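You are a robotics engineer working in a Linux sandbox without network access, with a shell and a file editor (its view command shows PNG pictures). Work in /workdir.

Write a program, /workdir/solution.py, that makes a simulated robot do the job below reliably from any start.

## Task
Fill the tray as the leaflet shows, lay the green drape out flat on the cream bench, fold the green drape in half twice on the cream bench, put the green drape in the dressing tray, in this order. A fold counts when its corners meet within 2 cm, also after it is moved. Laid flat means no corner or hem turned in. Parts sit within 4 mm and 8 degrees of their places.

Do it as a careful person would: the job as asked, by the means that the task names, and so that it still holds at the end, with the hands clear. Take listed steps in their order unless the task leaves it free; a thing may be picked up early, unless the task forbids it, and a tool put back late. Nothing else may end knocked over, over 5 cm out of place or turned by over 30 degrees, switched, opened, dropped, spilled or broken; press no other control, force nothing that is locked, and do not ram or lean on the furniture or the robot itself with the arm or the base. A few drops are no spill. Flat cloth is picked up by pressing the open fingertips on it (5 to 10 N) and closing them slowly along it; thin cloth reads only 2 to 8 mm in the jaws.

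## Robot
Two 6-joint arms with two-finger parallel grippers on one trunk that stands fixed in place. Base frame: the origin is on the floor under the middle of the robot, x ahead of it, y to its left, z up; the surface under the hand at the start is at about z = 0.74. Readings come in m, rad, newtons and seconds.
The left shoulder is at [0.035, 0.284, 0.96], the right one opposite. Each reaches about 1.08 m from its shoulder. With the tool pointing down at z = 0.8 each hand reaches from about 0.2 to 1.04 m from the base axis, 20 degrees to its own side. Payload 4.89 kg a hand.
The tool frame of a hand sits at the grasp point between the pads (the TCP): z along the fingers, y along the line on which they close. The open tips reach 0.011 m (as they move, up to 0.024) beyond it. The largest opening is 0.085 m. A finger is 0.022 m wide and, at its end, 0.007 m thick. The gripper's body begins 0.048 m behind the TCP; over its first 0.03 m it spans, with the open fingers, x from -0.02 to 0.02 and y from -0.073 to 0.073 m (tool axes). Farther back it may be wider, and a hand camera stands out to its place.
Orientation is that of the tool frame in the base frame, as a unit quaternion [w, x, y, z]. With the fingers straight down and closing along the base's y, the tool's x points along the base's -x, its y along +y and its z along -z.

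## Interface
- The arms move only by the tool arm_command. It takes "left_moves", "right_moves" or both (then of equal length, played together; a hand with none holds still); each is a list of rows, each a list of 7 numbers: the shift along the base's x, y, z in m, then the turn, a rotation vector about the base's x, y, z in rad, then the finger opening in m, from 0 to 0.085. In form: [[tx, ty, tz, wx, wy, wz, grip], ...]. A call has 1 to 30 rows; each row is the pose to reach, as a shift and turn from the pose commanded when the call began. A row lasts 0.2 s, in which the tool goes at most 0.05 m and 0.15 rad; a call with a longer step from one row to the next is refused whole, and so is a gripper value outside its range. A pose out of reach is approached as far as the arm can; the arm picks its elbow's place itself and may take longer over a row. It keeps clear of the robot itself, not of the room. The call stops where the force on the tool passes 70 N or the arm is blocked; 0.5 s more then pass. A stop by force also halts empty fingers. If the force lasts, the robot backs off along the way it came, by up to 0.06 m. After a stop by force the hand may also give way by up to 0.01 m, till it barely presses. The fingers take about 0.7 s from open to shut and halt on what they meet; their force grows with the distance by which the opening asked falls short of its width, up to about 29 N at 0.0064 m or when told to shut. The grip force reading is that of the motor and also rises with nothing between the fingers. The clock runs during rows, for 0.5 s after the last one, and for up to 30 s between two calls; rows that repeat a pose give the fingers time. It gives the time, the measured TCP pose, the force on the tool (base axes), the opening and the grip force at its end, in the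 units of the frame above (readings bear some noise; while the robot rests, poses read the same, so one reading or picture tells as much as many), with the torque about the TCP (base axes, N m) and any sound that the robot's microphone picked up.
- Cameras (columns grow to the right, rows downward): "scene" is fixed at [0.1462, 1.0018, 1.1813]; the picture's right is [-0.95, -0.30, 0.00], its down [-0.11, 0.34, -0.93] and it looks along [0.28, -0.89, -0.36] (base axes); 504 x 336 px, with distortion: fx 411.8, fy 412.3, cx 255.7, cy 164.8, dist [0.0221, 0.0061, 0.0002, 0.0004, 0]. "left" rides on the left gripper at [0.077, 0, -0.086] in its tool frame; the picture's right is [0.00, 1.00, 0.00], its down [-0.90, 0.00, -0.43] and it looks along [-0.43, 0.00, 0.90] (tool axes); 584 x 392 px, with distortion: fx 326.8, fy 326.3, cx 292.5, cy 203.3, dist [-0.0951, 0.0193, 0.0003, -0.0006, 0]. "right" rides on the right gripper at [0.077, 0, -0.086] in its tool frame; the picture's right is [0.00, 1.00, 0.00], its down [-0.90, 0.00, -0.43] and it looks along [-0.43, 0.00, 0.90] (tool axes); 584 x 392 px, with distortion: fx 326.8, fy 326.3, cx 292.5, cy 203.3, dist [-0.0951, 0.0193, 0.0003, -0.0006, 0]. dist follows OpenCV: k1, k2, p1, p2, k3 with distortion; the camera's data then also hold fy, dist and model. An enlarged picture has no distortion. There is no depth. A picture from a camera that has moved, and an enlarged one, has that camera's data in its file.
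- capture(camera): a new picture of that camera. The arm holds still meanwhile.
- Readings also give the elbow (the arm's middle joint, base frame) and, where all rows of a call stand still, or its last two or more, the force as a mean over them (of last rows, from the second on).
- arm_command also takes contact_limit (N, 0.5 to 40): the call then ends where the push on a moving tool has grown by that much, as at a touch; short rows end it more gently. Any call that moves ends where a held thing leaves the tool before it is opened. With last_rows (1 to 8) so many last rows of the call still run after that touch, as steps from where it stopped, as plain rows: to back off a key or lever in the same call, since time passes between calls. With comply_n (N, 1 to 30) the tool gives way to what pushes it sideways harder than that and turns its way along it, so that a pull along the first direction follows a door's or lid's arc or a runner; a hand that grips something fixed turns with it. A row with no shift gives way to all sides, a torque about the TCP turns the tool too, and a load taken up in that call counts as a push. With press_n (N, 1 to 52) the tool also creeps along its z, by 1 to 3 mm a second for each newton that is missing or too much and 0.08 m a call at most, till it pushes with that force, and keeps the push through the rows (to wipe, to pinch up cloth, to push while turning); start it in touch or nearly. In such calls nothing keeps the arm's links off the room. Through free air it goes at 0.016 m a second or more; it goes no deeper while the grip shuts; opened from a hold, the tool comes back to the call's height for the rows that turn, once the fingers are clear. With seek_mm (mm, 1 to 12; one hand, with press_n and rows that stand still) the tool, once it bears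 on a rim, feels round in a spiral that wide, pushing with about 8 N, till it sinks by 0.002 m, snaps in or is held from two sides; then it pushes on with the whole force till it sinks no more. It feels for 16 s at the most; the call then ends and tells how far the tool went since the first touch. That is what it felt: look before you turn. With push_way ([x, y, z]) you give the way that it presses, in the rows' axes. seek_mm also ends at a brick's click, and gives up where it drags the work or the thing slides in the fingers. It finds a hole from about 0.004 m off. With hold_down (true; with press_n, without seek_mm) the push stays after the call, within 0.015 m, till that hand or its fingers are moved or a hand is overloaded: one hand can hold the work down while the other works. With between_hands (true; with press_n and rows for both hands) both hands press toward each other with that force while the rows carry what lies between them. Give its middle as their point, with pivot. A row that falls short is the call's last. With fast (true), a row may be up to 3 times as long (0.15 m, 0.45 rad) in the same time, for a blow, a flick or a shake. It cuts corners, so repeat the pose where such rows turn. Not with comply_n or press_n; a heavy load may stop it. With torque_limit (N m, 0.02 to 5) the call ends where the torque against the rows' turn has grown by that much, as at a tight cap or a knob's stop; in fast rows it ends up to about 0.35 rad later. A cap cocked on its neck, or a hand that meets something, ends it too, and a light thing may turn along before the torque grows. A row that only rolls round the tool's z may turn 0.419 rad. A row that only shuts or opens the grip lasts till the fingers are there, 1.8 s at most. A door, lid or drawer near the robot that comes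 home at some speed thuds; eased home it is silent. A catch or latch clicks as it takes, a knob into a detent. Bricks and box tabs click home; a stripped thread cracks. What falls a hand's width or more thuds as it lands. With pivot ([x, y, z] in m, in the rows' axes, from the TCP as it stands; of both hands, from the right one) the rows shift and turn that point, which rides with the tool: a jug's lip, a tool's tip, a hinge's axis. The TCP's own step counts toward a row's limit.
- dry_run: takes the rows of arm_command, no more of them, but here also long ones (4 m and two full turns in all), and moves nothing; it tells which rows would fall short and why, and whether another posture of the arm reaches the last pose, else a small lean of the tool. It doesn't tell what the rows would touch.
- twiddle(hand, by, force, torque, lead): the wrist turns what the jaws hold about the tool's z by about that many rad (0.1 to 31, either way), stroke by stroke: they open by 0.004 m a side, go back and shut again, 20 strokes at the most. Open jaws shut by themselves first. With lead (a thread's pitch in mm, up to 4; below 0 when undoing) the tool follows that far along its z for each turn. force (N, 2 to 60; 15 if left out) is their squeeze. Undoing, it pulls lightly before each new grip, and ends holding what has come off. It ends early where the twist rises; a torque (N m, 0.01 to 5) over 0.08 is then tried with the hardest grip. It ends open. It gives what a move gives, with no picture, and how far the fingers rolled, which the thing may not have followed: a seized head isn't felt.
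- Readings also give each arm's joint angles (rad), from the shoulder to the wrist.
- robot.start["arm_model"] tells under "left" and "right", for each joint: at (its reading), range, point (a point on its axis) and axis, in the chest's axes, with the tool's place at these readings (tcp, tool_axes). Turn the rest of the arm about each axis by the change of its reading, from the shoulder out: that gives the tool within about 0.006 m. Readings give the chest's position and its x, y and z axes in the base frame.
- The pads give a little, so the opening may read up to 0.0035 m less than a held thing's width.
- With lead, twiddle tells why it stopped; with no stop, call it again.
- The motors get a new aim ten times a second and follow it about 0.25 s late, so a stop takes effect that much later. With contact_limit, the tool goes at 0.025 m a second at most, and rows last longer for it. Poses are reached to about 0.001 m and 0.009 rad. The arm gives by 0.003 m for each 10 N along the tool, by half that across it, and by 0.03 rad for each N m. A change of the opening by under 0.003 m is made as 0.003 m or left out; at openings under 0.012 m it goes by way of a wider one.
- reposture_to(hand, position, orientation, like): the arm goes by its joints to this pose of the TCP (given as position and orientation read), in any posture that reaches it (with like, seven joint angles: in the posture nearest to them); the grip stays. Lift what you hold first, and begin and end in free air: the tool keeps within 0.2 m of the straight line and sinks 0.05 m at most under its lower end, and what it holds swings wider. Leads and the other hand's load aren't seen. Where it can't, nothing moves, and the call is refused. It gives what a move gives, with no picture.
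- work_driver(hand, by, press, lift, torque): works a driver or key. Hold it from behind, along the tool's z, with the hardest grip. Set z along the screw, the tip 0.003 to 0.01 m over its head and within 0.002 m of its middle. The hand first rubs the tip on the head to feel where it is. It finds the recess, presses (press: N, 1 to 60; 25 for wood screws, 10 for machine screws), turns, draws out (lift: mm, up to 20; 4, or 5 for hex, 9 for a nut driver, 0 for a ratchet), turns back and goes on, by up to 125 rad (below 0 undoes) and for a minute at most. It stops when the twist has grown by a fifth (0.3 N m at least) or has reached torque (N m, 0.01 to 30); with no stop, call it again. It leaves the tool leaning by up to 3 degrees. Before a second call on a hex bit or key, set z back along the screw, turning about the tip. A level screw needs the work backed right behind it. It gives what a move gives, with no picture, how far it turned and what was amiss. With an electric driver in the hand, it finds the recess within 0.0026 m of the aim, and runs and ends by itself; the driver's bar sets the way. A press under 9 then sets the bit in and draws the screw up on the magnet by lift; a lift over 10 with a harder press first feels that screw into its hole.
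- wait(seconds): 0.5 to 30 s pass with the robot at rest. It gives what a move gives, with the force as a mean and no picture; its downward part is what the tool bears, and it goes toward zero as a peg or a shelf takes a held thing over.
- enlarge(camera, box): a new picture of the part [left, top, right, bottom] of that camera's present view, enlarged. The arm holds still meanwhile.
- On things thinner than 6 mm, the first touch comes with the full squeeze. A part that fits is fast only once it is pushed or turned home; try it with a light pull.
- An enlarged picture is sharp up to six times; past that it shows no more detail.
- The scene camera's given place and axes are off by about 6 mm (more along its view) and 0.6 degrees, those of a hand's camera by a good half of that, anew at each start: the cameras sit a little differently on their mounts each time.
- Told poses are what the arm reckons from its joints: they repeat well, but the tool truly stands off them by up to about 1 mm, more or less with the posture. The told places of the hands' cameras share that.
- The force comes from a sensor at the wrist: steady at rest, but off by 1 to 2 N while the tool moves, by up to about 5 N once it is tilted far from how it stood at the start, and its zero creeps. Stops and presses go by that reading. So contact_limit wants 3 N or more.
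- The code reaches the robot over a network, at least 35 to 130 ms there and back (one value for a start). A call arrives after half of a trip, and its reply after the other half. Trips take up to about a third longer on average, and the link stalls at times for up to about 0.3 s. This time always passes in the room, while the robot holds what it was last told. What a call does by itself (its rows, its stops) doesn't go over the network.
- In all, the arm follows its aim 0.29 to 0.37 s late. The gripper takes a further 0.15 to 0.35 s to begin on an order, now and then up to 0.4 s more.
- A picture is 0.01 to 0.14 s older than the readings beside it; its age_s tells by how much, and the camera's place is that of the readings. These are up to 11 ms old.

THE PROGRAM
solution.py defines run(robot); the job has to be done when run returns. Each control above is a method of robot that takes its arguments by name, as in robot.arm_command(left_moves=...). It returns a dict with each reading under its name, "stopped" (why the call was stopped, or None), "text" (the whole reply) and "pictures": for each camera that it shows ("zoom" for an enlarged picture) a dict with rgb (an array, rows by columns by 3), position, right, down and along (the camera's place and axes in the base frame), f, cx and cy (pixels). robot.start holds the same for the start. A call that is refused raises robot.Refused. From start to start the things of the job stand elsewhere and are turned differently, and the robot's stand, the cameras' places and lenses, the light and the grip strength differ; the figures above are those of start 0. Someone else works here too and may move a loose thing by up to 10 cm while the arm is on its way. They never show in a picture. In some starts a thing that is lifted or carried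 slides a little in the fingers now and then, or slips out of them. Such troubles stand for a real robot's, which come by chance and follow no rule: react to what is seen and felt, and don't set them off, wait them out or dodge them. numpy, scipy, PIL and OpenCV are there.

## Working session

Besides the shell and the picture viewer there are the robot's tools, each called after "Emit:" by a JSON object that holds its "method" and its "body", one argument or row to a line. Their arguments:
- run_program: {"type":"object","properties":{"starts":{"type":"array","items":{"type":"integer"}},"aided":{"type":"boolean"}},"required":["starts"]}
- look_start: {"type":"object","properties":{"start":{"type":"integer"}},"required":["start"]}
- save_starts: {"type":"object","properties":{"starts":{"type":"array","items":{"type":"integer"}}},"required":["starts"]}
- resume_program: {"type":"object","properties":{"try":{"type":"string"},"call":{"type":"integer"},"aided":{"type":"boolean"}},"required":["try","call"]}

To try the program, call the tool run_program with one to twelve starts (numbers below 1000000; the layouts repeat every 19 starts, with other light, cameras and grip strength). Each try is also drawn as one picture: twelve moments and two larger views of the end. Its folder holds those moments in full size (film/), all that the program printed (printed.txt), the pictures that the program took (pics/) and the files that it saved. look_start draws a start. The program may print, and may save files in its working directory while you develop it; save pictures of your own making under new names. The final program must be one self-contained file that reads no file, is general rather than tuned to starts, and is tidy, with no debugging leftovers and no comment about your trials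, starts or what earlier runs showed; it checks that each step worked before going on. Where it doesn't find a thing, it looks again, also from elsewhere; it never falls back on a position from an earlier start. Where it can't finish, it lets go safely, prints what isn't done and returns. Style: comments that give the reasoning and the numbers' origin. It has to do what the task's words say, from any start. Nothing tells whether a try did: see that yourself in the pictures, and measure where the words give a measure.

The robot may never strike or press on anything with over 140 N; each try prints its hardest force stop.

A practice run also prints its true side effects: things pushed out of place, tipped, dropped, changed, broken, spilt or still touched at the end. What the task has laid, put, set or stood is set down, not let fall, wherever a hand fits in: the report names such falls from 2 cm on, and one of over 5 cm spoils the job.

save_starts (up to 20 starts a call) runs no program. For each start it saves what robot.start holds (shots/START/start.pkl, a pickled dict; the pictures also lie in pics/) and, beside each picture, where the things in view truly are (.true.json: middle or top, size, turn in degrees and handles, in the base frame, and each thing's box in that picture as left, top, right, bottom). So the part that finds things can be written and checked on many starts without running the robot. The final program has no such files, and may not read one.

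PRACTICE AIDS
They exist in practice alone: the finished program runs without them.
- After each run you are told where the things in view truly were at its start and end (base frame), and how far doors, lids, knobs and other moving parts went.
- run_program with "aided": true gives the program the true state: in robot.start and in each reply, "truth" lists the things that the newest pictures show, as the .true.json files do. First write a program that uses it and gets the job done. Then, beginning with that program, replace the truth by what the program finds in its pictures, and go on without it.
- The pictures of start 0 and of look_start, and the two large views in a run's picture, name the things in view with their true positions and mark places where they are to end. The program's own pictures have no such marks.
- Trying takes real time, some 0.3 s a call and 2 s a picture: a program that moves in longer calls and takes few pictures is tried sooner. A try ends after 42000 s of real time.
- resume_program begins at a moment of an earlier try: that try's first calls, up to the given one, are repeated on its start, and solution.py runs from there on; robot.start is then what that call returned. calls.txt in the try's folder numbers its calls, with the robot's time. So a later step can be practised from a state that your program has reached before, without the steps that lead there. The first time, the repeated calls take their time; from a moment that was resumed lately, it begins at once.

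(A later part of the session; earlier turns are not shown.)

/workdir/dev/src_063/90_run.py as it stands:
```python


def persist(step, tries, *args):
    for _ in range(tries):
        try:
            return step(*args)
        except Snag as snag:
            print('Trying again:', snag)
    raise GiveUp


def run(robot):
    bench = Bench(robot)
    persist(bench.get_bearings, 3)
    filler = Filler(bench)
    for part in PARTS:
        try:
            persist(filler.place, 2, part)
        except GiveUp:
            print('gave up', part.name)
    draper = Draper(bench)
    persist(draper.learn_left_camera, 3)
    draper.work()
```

```bash
cd /workdir; cat src/40_outline.py src/90_run.py; sed -n 1,200p src/50_drape.py
```

```text
# ---------------------------------------------------------------- seeing the drape

SIDE = 0.39                 # the drape is a square of this side
CLOTH = BENCH + 0.002

# `ahead` and `behind` are the straight edges that leave a corner anticlockwise and clockwise,
# as vectors; `blunt` is how far the cloth falls short of the point where they would meet.
Corner = namedtuple('Corner', 'index xy angle blunt ahead behind')


def is_green(patch):
    return (patch.tint[..., 0] < -0.23) & (patch.tint[..., 1] < 0.3) & patch.seen


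def fit_line(points):
    middle = points.mean(0)
    return middle, np.linalg.svd(points - middle, full_matrices=False)[2][0]


def crossing(a, b):
    along = np.linalg.lstsq(np.array([a[1], -b[1]]).T, b[0] - a[0], rcond=None)[0]
    return a[0] + along[0] * a[1]


class Outline:
    """The drape's border as seen from above, anticlockwise, with a point every 2 mm."""

    STEP = 0.002

    def __init__(self, patch):
        mask = cv2.morphologyEx(is_green(patch).astype(np.uint8), cv2.MORPH_OPEN, np.ones((3, 3)))
        blobs = patch.outlines(mask)
        self.area = cv2.contourArea(blobs[0].astype(np.float32)) if blobs else 0
        if self.area < 0.008:
            raise Snag('the drape is not to be seen')
        self.patch = patch
        raw = gaussian_filter1d(blobs[0], 1.5, axis=0, mode='wrap')
        raw = np.vstack([raw, raw[:1]])
        length = np.r_[0, np.cumsum(distance(raw[1:], raw[:-1]))]
        steps = np.arange(0, length[-1], self.STEP)
        self.points = np.stack([np.interp(steps, length, raw[:, k]) for k in (0, 1)], -1)
        view = cv2.erode(patch.seen.astype(np.uint8), np.ones((7, 7)), borderValue=0)
        self.whole = bool(view[patch.index(blobs[0])].all())
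        moments = cv2.moments(self.points.astype(np.float32))
        self.middle = np.array([moments['m10'], moments['m01']]) / moments['m00']

    def at(self, i):
        return self.points[np.asarray(i) % len(self.points)]

    def straight(self, i, sense):
        """For how many points the border runs on straight from point i. Hems are a bit wavy."""
        for count in range(8, len(self.points) // 2):
            run = self.at(i + sense * np.arange(2, count + 1))
            off = off_segment(run, run[0], run[-1])
            if off.max() > 0.002 + 0.015 * count * self.STEP:
                tail = max(count - 16, 0)
                return 2 + tail + int(off[tail:].argmax()) if off.argmax() >= tail else count
        return len(self.points) // 2

    def corners(self):
        """All the places where the border turns by roughly a right angle."""
        index = np.arange(len(self.points))
        turn = wrapped(heading((self.at(index + 12) - self.points).T)
                       - heading((self.points - self.at(index - 12)).T))
        found = []
        for i in index[(turn > 55) & (turn == maximum_filter1d(turn, 21, mode='wrap'))]:
            counts = {sense: self.straight(i, sense) for sense in (1, -1)}
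            lines = [fit_line(self.at(i + sense * np.arange(3, np.clip(count, 10, 28))))
                     for sense, count in counts.items()]
            xy = crossing(*lines)
            if distance(xy, self.points[i]) < 0.02:
                angle = (heading(lines[1][0] - xy) - heading(lines[0][0] - xy)) % 360
                found.append(Corner(i, xy, angle, distance(self.points, xy).min(),
                                    *[self.at(i + s * count) - xy for s, count in counts.items()]))
        return found

    def nearest(self, xy):
        return int(distance(self.points, xy).argmin())

    def inward(self, i, reach=20):
        """The way into the cloth at point i; at a corner, its bisector."""
        return turned(unit(self.at(i + reach) - self.at(i - reach)), 90)

    def roughness(self, xy):
        """How much the shade varies around a place: little where the cloth lies smooth."""
        shade = np.log(self.patch.rgb[..., 1] + 4)[distance(self.patch.xy, xy) < 0.02]
        return shade.std()

    def box(self):
        """The corners of the four-sided figure that fits the border, from near right on."""
        rough = cv2.boxPoints(cv2.minAreaRect(self.points.astype(np.float32))).astype(float)
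        rough = np.array(sorted(rough, key=lambda xy: heading(xy - rough.mean(0))))
        lines = []
        for a, b in zip(rough, np.roll(rough, -1, 0)):
            near = self.points[off_segment(self.points, a + (b - a) * 0.2, b - (b - a) * 0.2) < 0.025]
            if len(near) < 10:
                return rough
            lines.append(fit_line(near))
        return np.array([crossing(lines[i - 1], lines[i]) for i in range(4)])

    def tips(self):
        """The cloth's own corners, in the same order. Hems bulge, so they differ from the box's."""
        box = self.box()
        return np.array([self.points[np.argmax(self.points @ (xy - box.mean(0)))] for xy in box])

    def middle_line(self, *corners):
        """From the middle between the first two of these corners to that between the other two."""
        a, b = self.tips()[list(corners)].reshape(2, 2, 2).mean(1)
        line = a, unit(b - a)
        return [crossing(line, fit_line(self.points[distance(self.points, self.at(self.nearest(xy))) < 0.03]))
                for xy in (a, b)]

    def shear(self):
        """How far the near side is shifted to the left of the far side."""
        near_right, far_right, far_left, near_left = self.tips()
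        across = unit(far_left + near_left - far_right - near_right)
        return (near_right + near_left - far_right - far_left) @ across / 2

    def sides(self):
        """The lengths of the right, far, left and near side."""
        box = self.box()
        return distance(box, np.roll(box, -1, 0))

    def flaw(self):
        """How far the border and its four-sided figure stray from each other, at the most."""
        box = self.box()
        stray = np.min([off_segment(self.points, box[i - 1], box[i]) for i in range(4)], 0)
        return max(stray.max(), *(distance(self.points, corner).min() for corner in box))

    def is_box(self, depth, width, flaw):
        """Whether it is a neat rectangle; depth (along x) and width are each (least, most)."""
        sides = self.sides()
        return (depth[0] < sides[::2].min() and sides[::2].max() < depth[1]
                and width[0] < sides[1::2].min() and sides[1::2].max() < width[1] and self.flaw() < flaw)


def is_square(corner):
    return abs(corner.angle - 90) < 22 and corner.blunt < 0.007


def bisector(corner):
    return unit(unit(corner.ahead) + unit(corner.behind))


def ranked(outline, corners):
    """True corners of the cloth first: they are square, sharp, straight-edged and smooth.

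    Of these, one that points to the near right is the easiest to take."""
    def doubt(c):
        shorter = min(np.linalg.norm(c.ahead), np.linalg.norm(c.behind), 0.06)
        return (abs(c.angle - 90) / 20 + c.blunt / 0.002 - shorter / 0.04
                + outline.roughness(c.xy + 0.03 * bisector(c)) / 0.1 - 1.5 * bisector(c) @ toward(45))
    return sorted(corners, key=doubt)


# ---------------------------------------------------------------- the job

def persist(tries, step, *args):
    """Whether the step worked within so many tries."""
    for _ in range(tries):
        try:
            step(*args)
            return True
        except Snag as snag:
            print('Trying again:', snag)
    return False


def run(robot):
    bench = Bench(robot)
    if not persist(4, bench.get_bearings):
        print('Nothing is done: the tray was not found.')
        return
    filler, draper = Filler(bench), Draper(bench)
    for part in PARTS:
        if not persist(8, filler.place, part):
            persist(2, filler.put_back)
    persist(3, draper.learn_left_camera)
    packed = draper.work()
    persist(2, draper.put_down)
    persist(2, filler.check)
    for hand in HANDS:
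        persist(2, bench.park, hand)
    undone = [f'the {part.name} is not in its place' for part in PARTS if part not in filler.placed]
    undone += [] if packed else ['the drape does not lie folded in the tray']
    print('Not done: ' + '; '.join(undone) if undone else 'The tray is filled and holds the folded drape.')


# ---------------------------------------------------------------- handling the drape

HOLDS_CLOTH = 0.0012        # one layer reads about 0.0025 in the jaws, none reads 0
ROUNDS = 60                 # of looking and handling; the whole usually takes about ten
# Openings that mean a sound grip. Less is a layer short; over 0.014 is a ridge jammed crosswise.
ANY_LAYERS, ONE_LAYER = (0.0017, 0.014), (0.0017, 0.0033)
TWO_LAYERS, FOUR_LAYERS = (0.0033, 0.014), (0.0036, 0.016)


class Draper:
    """Spreads, folds and packs the drape.

    The cloth keeps a crease where it is bent right back, and it slides badly. So it is always
    lifted clear and then drawn on, trailing on the side on which it leaves the fingers."""

    def __init__(self, bench):
        self.bench, self.arms = bench, bench.arms
        self.misses = 0         # tries that failed since the last good grip
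        self.stage = 'heap'     # then 'kite', 'open', 'halved', 'quartered' and 'packed'
        self.areas = []         # how open it has come in each round since the last kite
        self.press = {}         # how the fingertips are being pressed on the cloth
        self.let_go_at = None   # where the right hand last left a corner

    # -- looking

    def patch(self, picture):
        front, y = self.bench.front, self.bench.tray.middle[1]
        # The bench ends 0.835 left of the tray's middle; the scrubs beyond it are greenish too.
        z = BENCH + {'halved': 0.004, 'quartered': 0.006, 'packed': 0.01}.get(self.stage, 0.002)
        return Patch(picture, (front - 0.08, y - 0.25), (front + 0.7, y + 0.87), z, 0.001)

    def view(self):
        """The drape's whole outline, seen from above by the nearer hand."""
        self.arms.rise(HANDS, HOVER)
        in_tray = self.stage == 'packed'
        self.bench.park('left' if in_tray else 'right')
        eye, earlier = self.bench.eyes['right' if in_tray else 'left'], None
        place = np.array([self.bench.front, self.bench.tray.middle[1]])
        place += (0.15, 0.06) if in_tray else (0.05, 0.4)
        for shift in ((0, 0), (0.05, 0), (-0.06, 0), (0.1, -0.2), (0.1, 0.15)):
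            picture = eye.look_from(place + shift, 1.3)
            if not eye.bench_tint.any():
                eye.learn_cast(picture)
            patch = self.patch(picture)
            if earlier:
                patch.complete(earlier)
            earlier = patch
            try:
                outline = Outline(patch)
            except Snag:
                continue
            if outline.whole:
                return outline
            place[1] = (outline.points[:, 1].min() + outline.points[:, 1].max()) / 2
        raise Snag('the drape is not to be seen whole')

    def learn_left_camera(self):
        """Seen from one point at several yaws, the drape must come out at the same place."""
        eye, middle, sightings = self.bench.eyes['left'], self.view().middle, []
        for yaw in (45, -30, -105):
            picture = eye.look_from(middle - [0.05, 0], 1.26, yaw, pitch=-20)
            outline = Outline(self.patch(picture))
            if outline.whole:
                sightings.append((picture, [0], outline.middle[None]))
        if len(sightings) < 2 or np.ptp([s[2] for s in sightings], axis=0).max() > 0.025:
            raise Snag('the views of the drape disagree')
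        eye.learn_mount(sightings, np.zeros((1, 2)), CLOTH)

    def still_there(self, hand, outline, xy):
        """Whether the hand, hovering over that place, sees the border where it was."""
        patch = self.bench.eyes[hand].look().around(xy, 0.08, CLOTH, 0.001)
        green = is_green(patch).astype(np.uint8)
        from_border = sum(cv2.distanceTransform(m, cv2.DIST_L2, 3) for m in (green, 1 - green))
        where = patch.index(outline.points[distance(outline.points, outline.at(outline.nearest(xy))) < 0.03])
        seen = patch.seen[where]
        return seen.sum() < 5 or np.median(from_border[where][seen]) * patch.pixel < 0.016

    # -- taking hold

    def level_ground(self, xy):
        """Whether a fingertip there stands on the bench, or on the tray's free floor."""
        tray = self.bench.tray
        inside = tray.gap(xy) < -0.02 and xy[1] > tray.middle[1] + 0.02
        return xy[0] > self.bench.front + 0.002 and (tray.gap(xy) > 0.013 or inside)

    def pinch_pose(self, hand, xy, yaw, pitch=0):
        """Fingertips on the cloth at xy, or None if out of reach.

        Both tips must bear, so the hand may only pitch; past 35 degrees its camera would touch."""
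        tips = xy + np.outer([-0.03, 0, 0.03], toward(yaw + 90))
        if not all(map(self.level_ground, tips)):
            return None
        for p in sorted(range(-35, 36), key=lambda p: abs(p - pitch)):
            target = by_tips(pose(xy, BENCH, yaw, p * toward(yaw)))
            if p * np.sign(pitch) >= abs(pitch) and reachable(hand, changed(target, rise=0.05), 0.004):
                return target
        return None

    def approach(self, targets, opening):
        return {hand: [changed(p, rise=0.11, grip=opening), changed(p, rise=0.05, grip=opening),
                       changed(p, rise=0.01, grip=opening)] for hand, p in targets.items()}

    def possible(self, targets, *hang):
        """Whether the hands can pinch there and then, if its figures are given, hang the cloth."""
        if any(p is None for p in targets.values()):
            return False
        paths = self.approach(targets, 0.05)
        if hang:
            for hand, path in self.hang_paths(targets, *hang).items():
                paths[hand] += [tips_at(hand, p) for p in path]
        return self.arms.can(paths)

    def touch_down(self, outline, targets, opening, force, hands):
        """Bring the hands over their places, and set the open fingertips of these on the cloth."""
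        paths = self.approach(targets, opening)
        self.arms.move({hand: path[:2] for hand, path in paths.items()})
        if not all(self.still_there(hand, outline, fingertips(p)[:2]) for hand, p in targets.items()):
            raise Snag('the drape has moved')
        free = {hand: self.arms.load(hand) for hand in hands}
        self.arms.move({hand: paths[hand][2:] for hand in hands}, step=0.02, contact_limit=12)
        self.press = {'press_n': force, 'push_way': [0, 0, -1]}
        self.level(free, opening)

    def level(self, free, opening):
        """Press, and roll each hand till its wrist feels both fingertips bear."""
        roll = dict.fromkeys(free, 0)
        for rows in (5, 2, 2, 2, 2, 2):
            self.arms.move({hand: [self.arms.aim[hand]] * rows for hand in free}, **self.press)
            rolled, bearing = {}, True
            for hand in free:
                p, (force, torque) = self.arms.aim[hand], self.arms.load(hand) - free[hand]
                torque -= np.cross(attitude(p).apply([0, 0, TIP]), force * [1, 1, 0])
                lever = torque[:2] @ toward(p[YAW]) / max(force[2], 1)
                if force[2] < 4:
                    bearing = False
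                elif abs(lever) > 0.2 * opening:
                    side = np.sign(lever)       # the finger that bears; halve the step on overshoot
                    size = abs(roll[hand]) or 1
                    roll[hand] = side * size * (0.5 if side * roll[hand] < 0 else 1)
                    tip = [0, side * (opening / 2 + 0.003), TIP]
                    rolled[hand] = [changed(tilted_about(p, roll[hand] * toward(p[YAW] + 90), tip),
                                            rise=0.0005)]
            if rolled:
                self.arms.move(rolled)
            elif bearing:
                return

    def check_grip(self, readings, low=None):
        """Unless each hand's opening is in its range, let go, after going down to the poses `low`."""
        if not all(least <= self.arms.width(hand) < most for hand, (least, most) in readings.items()):
            low = low or {hand: self.arms.aim[hand] for hand in readings}
            self.arms.move({hand: [changed(p, rise=0.004)] for hand, p in low.items()}, step=0.02)
            self.release(low)
            raise Snag('the fingers did not take the cloth as they should')

    def pinch(self, outline, targets, readings, light=False):
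        """Press the open fingertips on the cloth and close them slowly along it.

        `readings` names the hands that pinch. A light, short pinch mostly takes the top layer only."""
        opening, force = (0.042, 6) if light else (0.046, 8.5)
        # How a ridge buckles depends on the opening, so it is varied after a miss.
        self.touch_down(outline, targets, opening + (0, 0.004, -0.003)[self.misses % 3], force, readings)
        self.arms.grip(readings, 0, rows=12, **self.press)
        self.arms.grip(readings, 0)
        self.check_grip(readings)

    def pinch_double(self, outline, targets):
        """Take both layers of the halved drape along its short middle line.

        At the open hems a pinch would leave the under layer behind. So the left hand pinches
        across the crease, which ties the layers together, and lifts them into a tent; the right
        hand closes on the tent's ridge without pressing."""
        aim, near = self.arms.aim, targets['right']
        self.pinch(outline, targets, {'left': ANY_LAYERS})
        # The ridge swings up about its near end, so its far end comes 9 mm nearer.
        nearer = aim['left'][:2] + 0.009 * unit(near[:2] - aim['left'][:2])
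        self.arms.go('left', changed(aim['left'], nearer, rise=0.055), step=0.006)
        self.check_grip({'left': TWO_LAYERS}, {'left': targets['left']})
        self.arms.go('right', changed(near, rise=0.03, grip=0.05), changed(near, rise=0.005, grip=0.036),
                     step=0.01)
        # The slight rise keeps these rows at their 0.2 s; rows that only shut last much longer.
        self.arms.go('right', changed(near, rise=0.0058), step=0.00005)
        self.arms.grip(['right'], 0)
        # Lifted slowly, the fingers have time to follow the ridge as its foot narrows.
        self.arms.go('right', changed(near, rise=0.014), step=0.002)
        self.arms.move({hand: [changed(p, rise=0.045)] for hand, p in targets.items()}, step=0.008)
        self.check_grip(dict.fromkeys(HANDS, TWO_LAYERS), targets)

    def release(self, hands, opening=0.05):
        self.arms.grip(hands, opening, rows=3)
        self.arms.move({hand: [changed(self.arms.aim[hand], rise=0.07)] for hand in hands})

    # -- laying down

    def carry(self, paths, step=0.03):
        """Move the fingertips, with the cloth in them, through these poses."""
        self.misses, self.stage = 0, 'heap'     # which it will be, should it slip on the way
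        self.arms.move({h: [tips_at(h, p) for p in paths[h]] for h in paths}, step, HOLDS_CLOTH)
```

```bash
cd /workdir; sed -n 200,500p src/50_drape.py
```

```text
        self.arms.move({h: [tips_at(h, p) for p in paths[h]] for h in paths}, step, HOLDS_CLOTH)

    def hang_paths(self, grasps, right_xy, drop, slack=0, twists=None):
        """The fingertips' way up, till they stand side by side with the right ones at right_xy.

        Each wrist turns with the line between the hands, or by its own twist."""
        start = {hand: at_tips(grasps[hand]) for hand in HANDS}
        line = start['left'][:2] - start['right'][:2]
        span, turn = np.linalg.norm(line) - slack, 90 - heading(line)
        twists = twists or dict.fromkeys(HANDS, turn)
        first, last = start['right'][:2] + line / 2, np.add(right_xy, [0, span / 2])
        low, high = BENCH + min(drop + 0.04, 0.24), BENCH + drop + 0.04
        paths = {hand: [] for hand in HANDS}
        for t in np.linspace(0, 1, 2 + int(abs(turn) / 25)):
            for hand, side in zip(HANDS, (0.5, -0.5)):
                xy = first + (last - first) * t + side * span * turned(unit(line), turn * t)
                paths[hand].append(pose(xy, low + (high - low) * min(1, 1.5 * t),
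                                        start[hand][YAW] + twists[hand] * t,
                                        turned(start[hand][TILT], twists[hand] * t)))
        return paths

    def hang(self, *figures):
        """Lift the cloth clear with both hands. Gives the fingertip poses."""
        paths = self.hang_paths(self.arms.aim, *figures)
        self.carry(paths, step=0.035)
        return {hand: path[-1] for hand, path in paths.items()}

    def pull_taut(self, hung):
        """The left hand draws away till it feels the pull, or a whole hem's length is reached."""
        left, most = self.arms.aim['left'], SIDE - 0.035 - hung['left'][1] + hung['right'][1]
        if most > 0:
            self.arms.go('left', changed(left, left[:2] + [0, most]), step=0.005, contact_limit=3,
                         hold=HOLDS_CLOTH)
            hung['left'][1] += self.arms.aim['left'][1] - left[1] - 0.005

    def follow(self, hung, profile, lead=0):
        """Both hands go through these (x, shift along y, z) side by side.

        The left one leads by that much: ahead, and also upward while the cloth still hangs."""
        self.carry({hand: [changed(hung[hand], (x + ahead, hung[hand][1] + y),
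                                   z + ahead * np.interp(z - BENCH, (0.03, 0.06), (0, 1)))
                           for x, y, z in profile] for hand, ahead in (('left', lead), ('right', 0))})

    def draw_on(self, hung, end, height, aside=0, lead=0):
        """Draw the hanging cloth up over the bench's front edge, which smooths it, and let go."""
        front = self.bench.front
        self.follow(hung, [(front - 0.025, 0, BENCH + 0.06), (front + 0.04, 0, BENCH + 0.04),
                           (end - 0.03, aside, BENCH + 0.03), (end, aside, BENCH + height)], lead)
        self.release(HANDS)

    def lane(self):
        """Where the right hand starts and ends a full length: beside the tray, within its reach."""
        front, y = self.bench.front, self.bench.tray.middle[1] + 0.265
        roomy = reachable('right', pose((front + 0.41, y + 0.03), BENCH + 0.06, tilt=(20, 11)))
        return np.array([front - 0.025, y + 0.03 * roomy]), front + 0.39 + 0.02 * roomy

    # -- spreading

    def lay_kite(self, outline):
        """Hung by one corner, the drape falls into a kite with the opposite corner at its tip."""
        corners = [c.index for c in ranked(outline, outline.corners())]
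        for i in corners[self.misses // 2:] + list(range(0, len(outline.points), 25)):
            inward = heading(outline.inward(i))
            # It will trail toward -122 degrees; the wrist must have room to turn with it.
            turn = (-122 - inward + 210) % 360 - 210
            for yaw in (inward, wrapped(inward + 180)):
                target = self.pinch_pose('left', outline.at(i) + 0.033 * outline.inward(i), yaw)
                if -150 < min(yaw, yaw + turn) <= max(yaw, yaw + turn) < 125 \
                        and self.possible({'left': target}):
                    self.pinch(outline, {'left': target}, {'left': ANY_LAYERS}, light=True)
                    return self.trail(yaw + turn)
        raise Snag('the drape cannot be taken anywhere')

    def trail(self, yaw):
        """Lay what hangs from the left hand along the bench, its tip toward the tray.

        The hand comes down at a flat angle at first, or the tip would roll under."""
        start = at_tips(self.arms.aim['left'])
        foot = np.array([self.bench.front + 0.06, self.bench.tray.middle[1] + 0.185])
        hang = pose(foot, BENCH + 0.54, yaw)
        self.carry({'left': [changed(start, z=max(start[2], BENCH + 0.25)), hang]}, step=0.04)
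        short = max(0, self.clearance(foot) - 0.04)
        self.carry({'left': [pose(foot + along * toward(58), BENCH + z, yaw) for along, z in (
            (0, 0.54 - short), (0.26, 0.45 - short), (0.37, 0.37 - short),
            (0.69 - short, 0.06), (0.72 - short, 0.012))]}, step=0.035)
        self.release(['left'])
        self.stage, self.areas = 'kite', []

    def clearance(self, foot):
        """How high over that place the hanging cloth ends, from how much bench shows under it."""
        back, height, most = 0.38, 0.3, 0.63
        picture = self.bench.eyes['right'].look_from(foot + [0.03, -back], BENCH + height, 90, pitch=25)
        patch = Patch(picture, foot - [0.2, 0.1], foot + [0.2, most], BENCH, 0.003)
        green = cv2.morphologyEx(is_green(patch).astype(np.uint8), cv2.MORPH_OPEN, np.ones((3, 3)))
        beyond = (patch.xy[green > 0, 1] - foot[1]).min(initial=most)
        return height * beyond / (beyond + back)

    def holds(self, outline, right, left):
        """Ways to pinch the border at two of its points: the poses, and each wrist's later turn.

        The cloth buckles best along its weave, so the fingers close along a hem or square to it
        where they can, and only else across the corner."""
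        def hold(hand, i, inset, ends, yaw, pitch=0, inward=None):
            """`ends` is the heading of the way into the cloth once it is laid; `yaw`, the hand's then."""
            way = outline.inward(i, 20 if inset > 0.02 else 12)
            turn = (ends - heading(way if inward is None else inward) + 90) % 360 - 90
            return self.pinch_pose(hand, outline.at(i) + inset * way, yaw - turn, pitch), turn

        if self.stage == 'kite':
            # The hands stand close, so their wrists lean apart. The hem at the tip shows the weave.
            weave = outline.inward(right + 22)
            ways = [(hold('right', right - 18, 0.017, 180, 90, pitch, weave),
                     hold('left', left, 0.036, 180, 90, -pitch, weave)) for pitch in (12, 22)]
            ways += [(hold('right', right, 0.033, 135, 135, pitch), hold('left', left, 0.03, 180, -45, pitch))
                     for pitch in (12, 24, 34)]
        else:
            rights = [hold('right', right + 16, 0.014, 180, 0), hold('right', right, 0.033, 135, 135),
                      hold('right', right, 0.033, 135, -45)]
            # At the end of its reach the left hand has to stand a little askew to the hem.
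            square = [hold('left', left - 16, 0.014, 180, skew) for skew in (0, 10, 20)]
            lefts = [min(square, key=lambda way: way[0] is None), hold('left', left, 0.033, 225, 45)]
            ways = [(r, l) for r in rights for l in lefts]
        first = (0, 0, 2, 3)[self.misses % 4]       # two misses speak against that way
        for (right, right_turn), (left, left_turn) in ways[first:] + ways[:first]:
            yield {'right': right, 'left': left}, {'right': right_turn, 'left': left_turn}

    def pairs(self, outline):
        """Pairs of border points, for the right and the left hand, by which to hang the drape."""
        corners = outline.corners()

        def corner_near(i):
            close = [c.index for c in corners if distance(c.xy, outline.at(i)) < 0.045]
            return min(close, key=lambda k: distance(outline.at(k), outline.at(i)), default=i)

        def along(start, sense, span):
            steps = start + sense * np.arange(len(outline.points))
            return steps[np.argmax(distance(outline.at(steps), outline.at(start)) > span)]

        if self.stage == 'kite':
            tip = corner_near(int(np.argmin(outline.points @ toward(58))))
            return [(tip, along(tip, 1, span)) for span in np.roll((0.19, 0.16, 0.23), -self.misses)]
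        known = corner_near(outline.nearest(self.let_go_at + 0.033 * toward(-45)))
        side = [c.index for c in corners if is_square(c) and 0.22 < distance(c.xy, outline.at(known)) < 0.42
                and -40 < heading(outline.at(known) - c.xy) < 50]
        side.sort(key=lambda i: (known - i) % len(outline.points))
        return [(i, known) for i in side + [corner_near(int(np.argmin(outline.points @ toward(45))))]
                if distance(outline.at(i), outline.at(known)) > 0.22]

    def lay_by_two(self, outline):
        """Hang the drape from both hands and lay it out. False if there is no such hold.

        The hem under the right hand then hangs free and comes to lie on the right, so that the
        next round can take both of its corners."""
        kite, (begin, end) = self.stage == 'kite', self.lane()
        drop, aside = (0.46, 0.05) if kite else (SIDE, 0)
        # On a kite, a second layer in the left hand may be the very hem that is to hang free.
        readings = {'left': ONE_LAYER if kite and self.misses < 2 else ANY_LAYERS, 'right': ANY_LAYERS}
        for right, left in self.pairs(outline):
            for targets, twists in self.holds(outline, right, left):
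                figures = begin + [0, aside], drop, 0.025, twists
                if self.possible(targets, *figures):
                    self.pinch(outline, targets, readings, light=kite)
                    hung = self.hang(*figures)
                    self.pull_taut(hung)
                    self.draw_on(hung, end, 0.011, -aside, lead=0.003)
                    self.stage, self.let_go_at = 'open', np.array([end, begin[1]])
                    return True
        return False

    def spread(self, outline):
        """One round toward a flat drape."""
        # Corners that leave it doubled, and no more open, three times over were no true ones.
        if not self.misses:
            self.areas.append(outline.area / SIDE ** 2)
        stuck = len(self.areas) > 3 and max(self.areas[-3:]) < min(self.areas[-4] + 0.05, 0.85)
        stuck |= len(self.areas) > 1 and self.areas[-1] < 0.4       # two corners are caught up
        if self.stage not in ('kite', 'open') or stuck or self.misses > 3 or not self.lay_by_two(outline):
            self.stage = 'heap'
            self.lay_kite(outline)

    def put_down(self):
        """After a mishap: lay whatever is still held on the bench, and open the hands."""
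        holding = [h for h in HANDS if self.arms.aim[h][GRIP] < 0.001 < self.arms.width(h)]
        if not holding:
            return
        for hand in set(HANDS) - set(holding):
            self.arms.grip([hand], 0.05)
            self.bench.park(hand)
        if holding == ['left']:
            return self.trail(np.clip(self.arms.aim['left'][YAW], -140, 90))
        x = np.mean([self.arms.aim[h][0] for h in holding]) - self.bench.front
        self.arms.rise(holding, BENCH + 0.5)
        self.arms.move({h: [changed(self.arms.aim[h], self.arms.aim[h][:2] + [ahead - x, 0], BENCH + z)
                            for ahead, z in ((0.08, 0.54), (0.22, 0.42), (0.32, 0.06))] for h in holding})
        self.release(holding)

    # -- folding

    def fold_across(self, outline):
        """Lifted by its middle line, the drape hangs in two equal halves."""
        right, left = outline.middle_line(0, 1, 2, 3)
        across = unit(left - right)
        targets = {'left': self.pinch_pose('left', left - 0.017 * across, heading(across) - 180),
                   'right': self.pinch_pose('right', right + 0.017 * across, heading(across))}
        figures = self.lane()[0], SIDE / 2
        if not self.possible(targets, *figures):
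            return self.spread(outline)
        self.pinch(outline, targets, dict.fromkeys(HANDS, ANY_LAYERS))
        self.draw_on(self.hang(*figures), self.bench.front + 0.215, 0.011)
        self.stage = 'halved'

    def fold_along(self, outline):
        """The same with the short middle line; the hands lean apart to fit one behind the other."""
        near, far = outline.middle_line(0, 3, 1, 2)
        along, figures = unit(far - near), (self.lane()[0], SIDE / 2)
        for pitch in (12, 20, 28):
            targets = {'left': self.pinch_pose('left', far - 0.007 * along, heading(along), -pitch),
                       'right': self.pinch_pose('right', near + 0.024 * along, heading(along), pitch)}
            if self.possible(targets, *figures):
                self.pinch_double(outline, targets)
                # The right hand has the deeper bite of the ridge, so the left one leads.
                self.draw_on(self.hang(*figures), self.bench.front + 0.21, 0.014, lead=0.012)
                self.stage = 'quartered'
                return
        self.spread(outline)

    def scoop(self, outline):
        """Take the folded drape by its far edge.

        A pinch on top would leave the lowest of four layers behind. So one finger presses on
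        the packet, hard enough to hold all four, while the other turns the edge up against it."""
        _, far_right, far_left, _ = outline.box()
        across, opening, depth, thickness = unit(far_left - far_right), 0.05, 0.033, 0.005
        outward = turned(across, -90)
        ends = {'left': (far_left - 0.032 * across, heading(across) - 180),
                'right': (far_right + 0.022 * across, heading(across))}

        def roll(width):
            """The outer finger slides on the bench up to the edge, and rises 6 mm as it pushes it."""
            lower = thickness - 0.006 * np.clip((depth - 0.001 - width) / 0.009, 0, 1)
            return np.degrees(np.arcsin(lower / (max(width, 0.016) + 0.007)))

        self.touch_down(outline, {
            hand: by_tips(pose(xy + (opening / 2 - depth) * outward, BENCH + 0.004, yaw,
                               -roll(opening) * outward))
            for hand, (xy, yaw) in ends.items()}, opening, 14, HANDS)
        paths = {}
        for hand, side in zip(HANDS, (-1, 1)):
            start, paths[hand] = self.arms.aim[hand], []
            for width in [*np.linspace(opening, 0, 14)[1:], 0]:
                p = changed(start, start[:2] - outward * (opening - max(width, 0.006)) / 2, grip=width)
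                paths[hand].append(tilted_about(p, (roll(opening) - roll(width)) * outward,
                                                [0, side * (width / 2 + 0.003), TIP]))
        self.arms.move(paths, **self.press)
        self.arms.grip(HANDS, 0)
        self.check_grip(dict.fromkeys(HANDS, FOUR_LAYERS))

    def pack(self, outline):
        self.bench.find_tray()
        self.scoop(outline)
        span = distance(*[at_tips(self.arms.aim[hand])[:2] for hand in HANDS])
        rim, y = self.bench.tray.at(DRAPE_PLACE) - [TRAY_HALF[0], 0]
        hung = self.hang((rim - 0.02, y - span / 2), SIDE / 2)
        # The hands swing round the tray's front rim, against which the packet leans.
        arc = [(rim, TRAY_TOP) + 0.14 * toward(angle) for angle in (110, 80, 55, 35, 15)]
        arc += [(rim + 0.175, TRAY_TOP + 0.013), (rim + 0.205, TRAY_FLOOR + 0.014)]
        self.follow(hung, [(x, 0, z) for x, z in arc])
        self.release(HANDS, 0.06)
        self.stage = 'packed'

    # -- the whole

    def work(self):
        """Look, judge the last step by the outline, and go on; or else spread the drape anew.

        True once it lies neatly in the tray."""
        for _ in range(ROUNDS):
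            try:
                self.put_down()
                outline = self.view()
                if self.misses > 2 and self.stage in ('halved', 'quartered'):
                    self.stage = 'heap'
                if self.stage == 'packed' and outline.is_box((0.18, 0.215), (0.18, 0.225), 0.016):
                    return True
                elif self.stage == 'quartered' and outline.is_box((0.183, 0.208), (0.183, 0.211), 0.011):
                    self.pack(outline)
                elif self.stage == 'halved' and outline.is_box((0.183, 0.204), (0.372, 0.41), 0.0097):
                    self.fold_along(outline)
                elif (outline.is_box((0.378, 0.41), (0.366, 0.41), 0.0115) and self.misses < 3
                      and -0.007 < outline.shear() < 0.0045):
                    self.fold_across(outline)
                else:
                    self.spread(outline)
            except Snag as snag:
                print('Trying again:', snag)
                self.misses += 1
        return False
```

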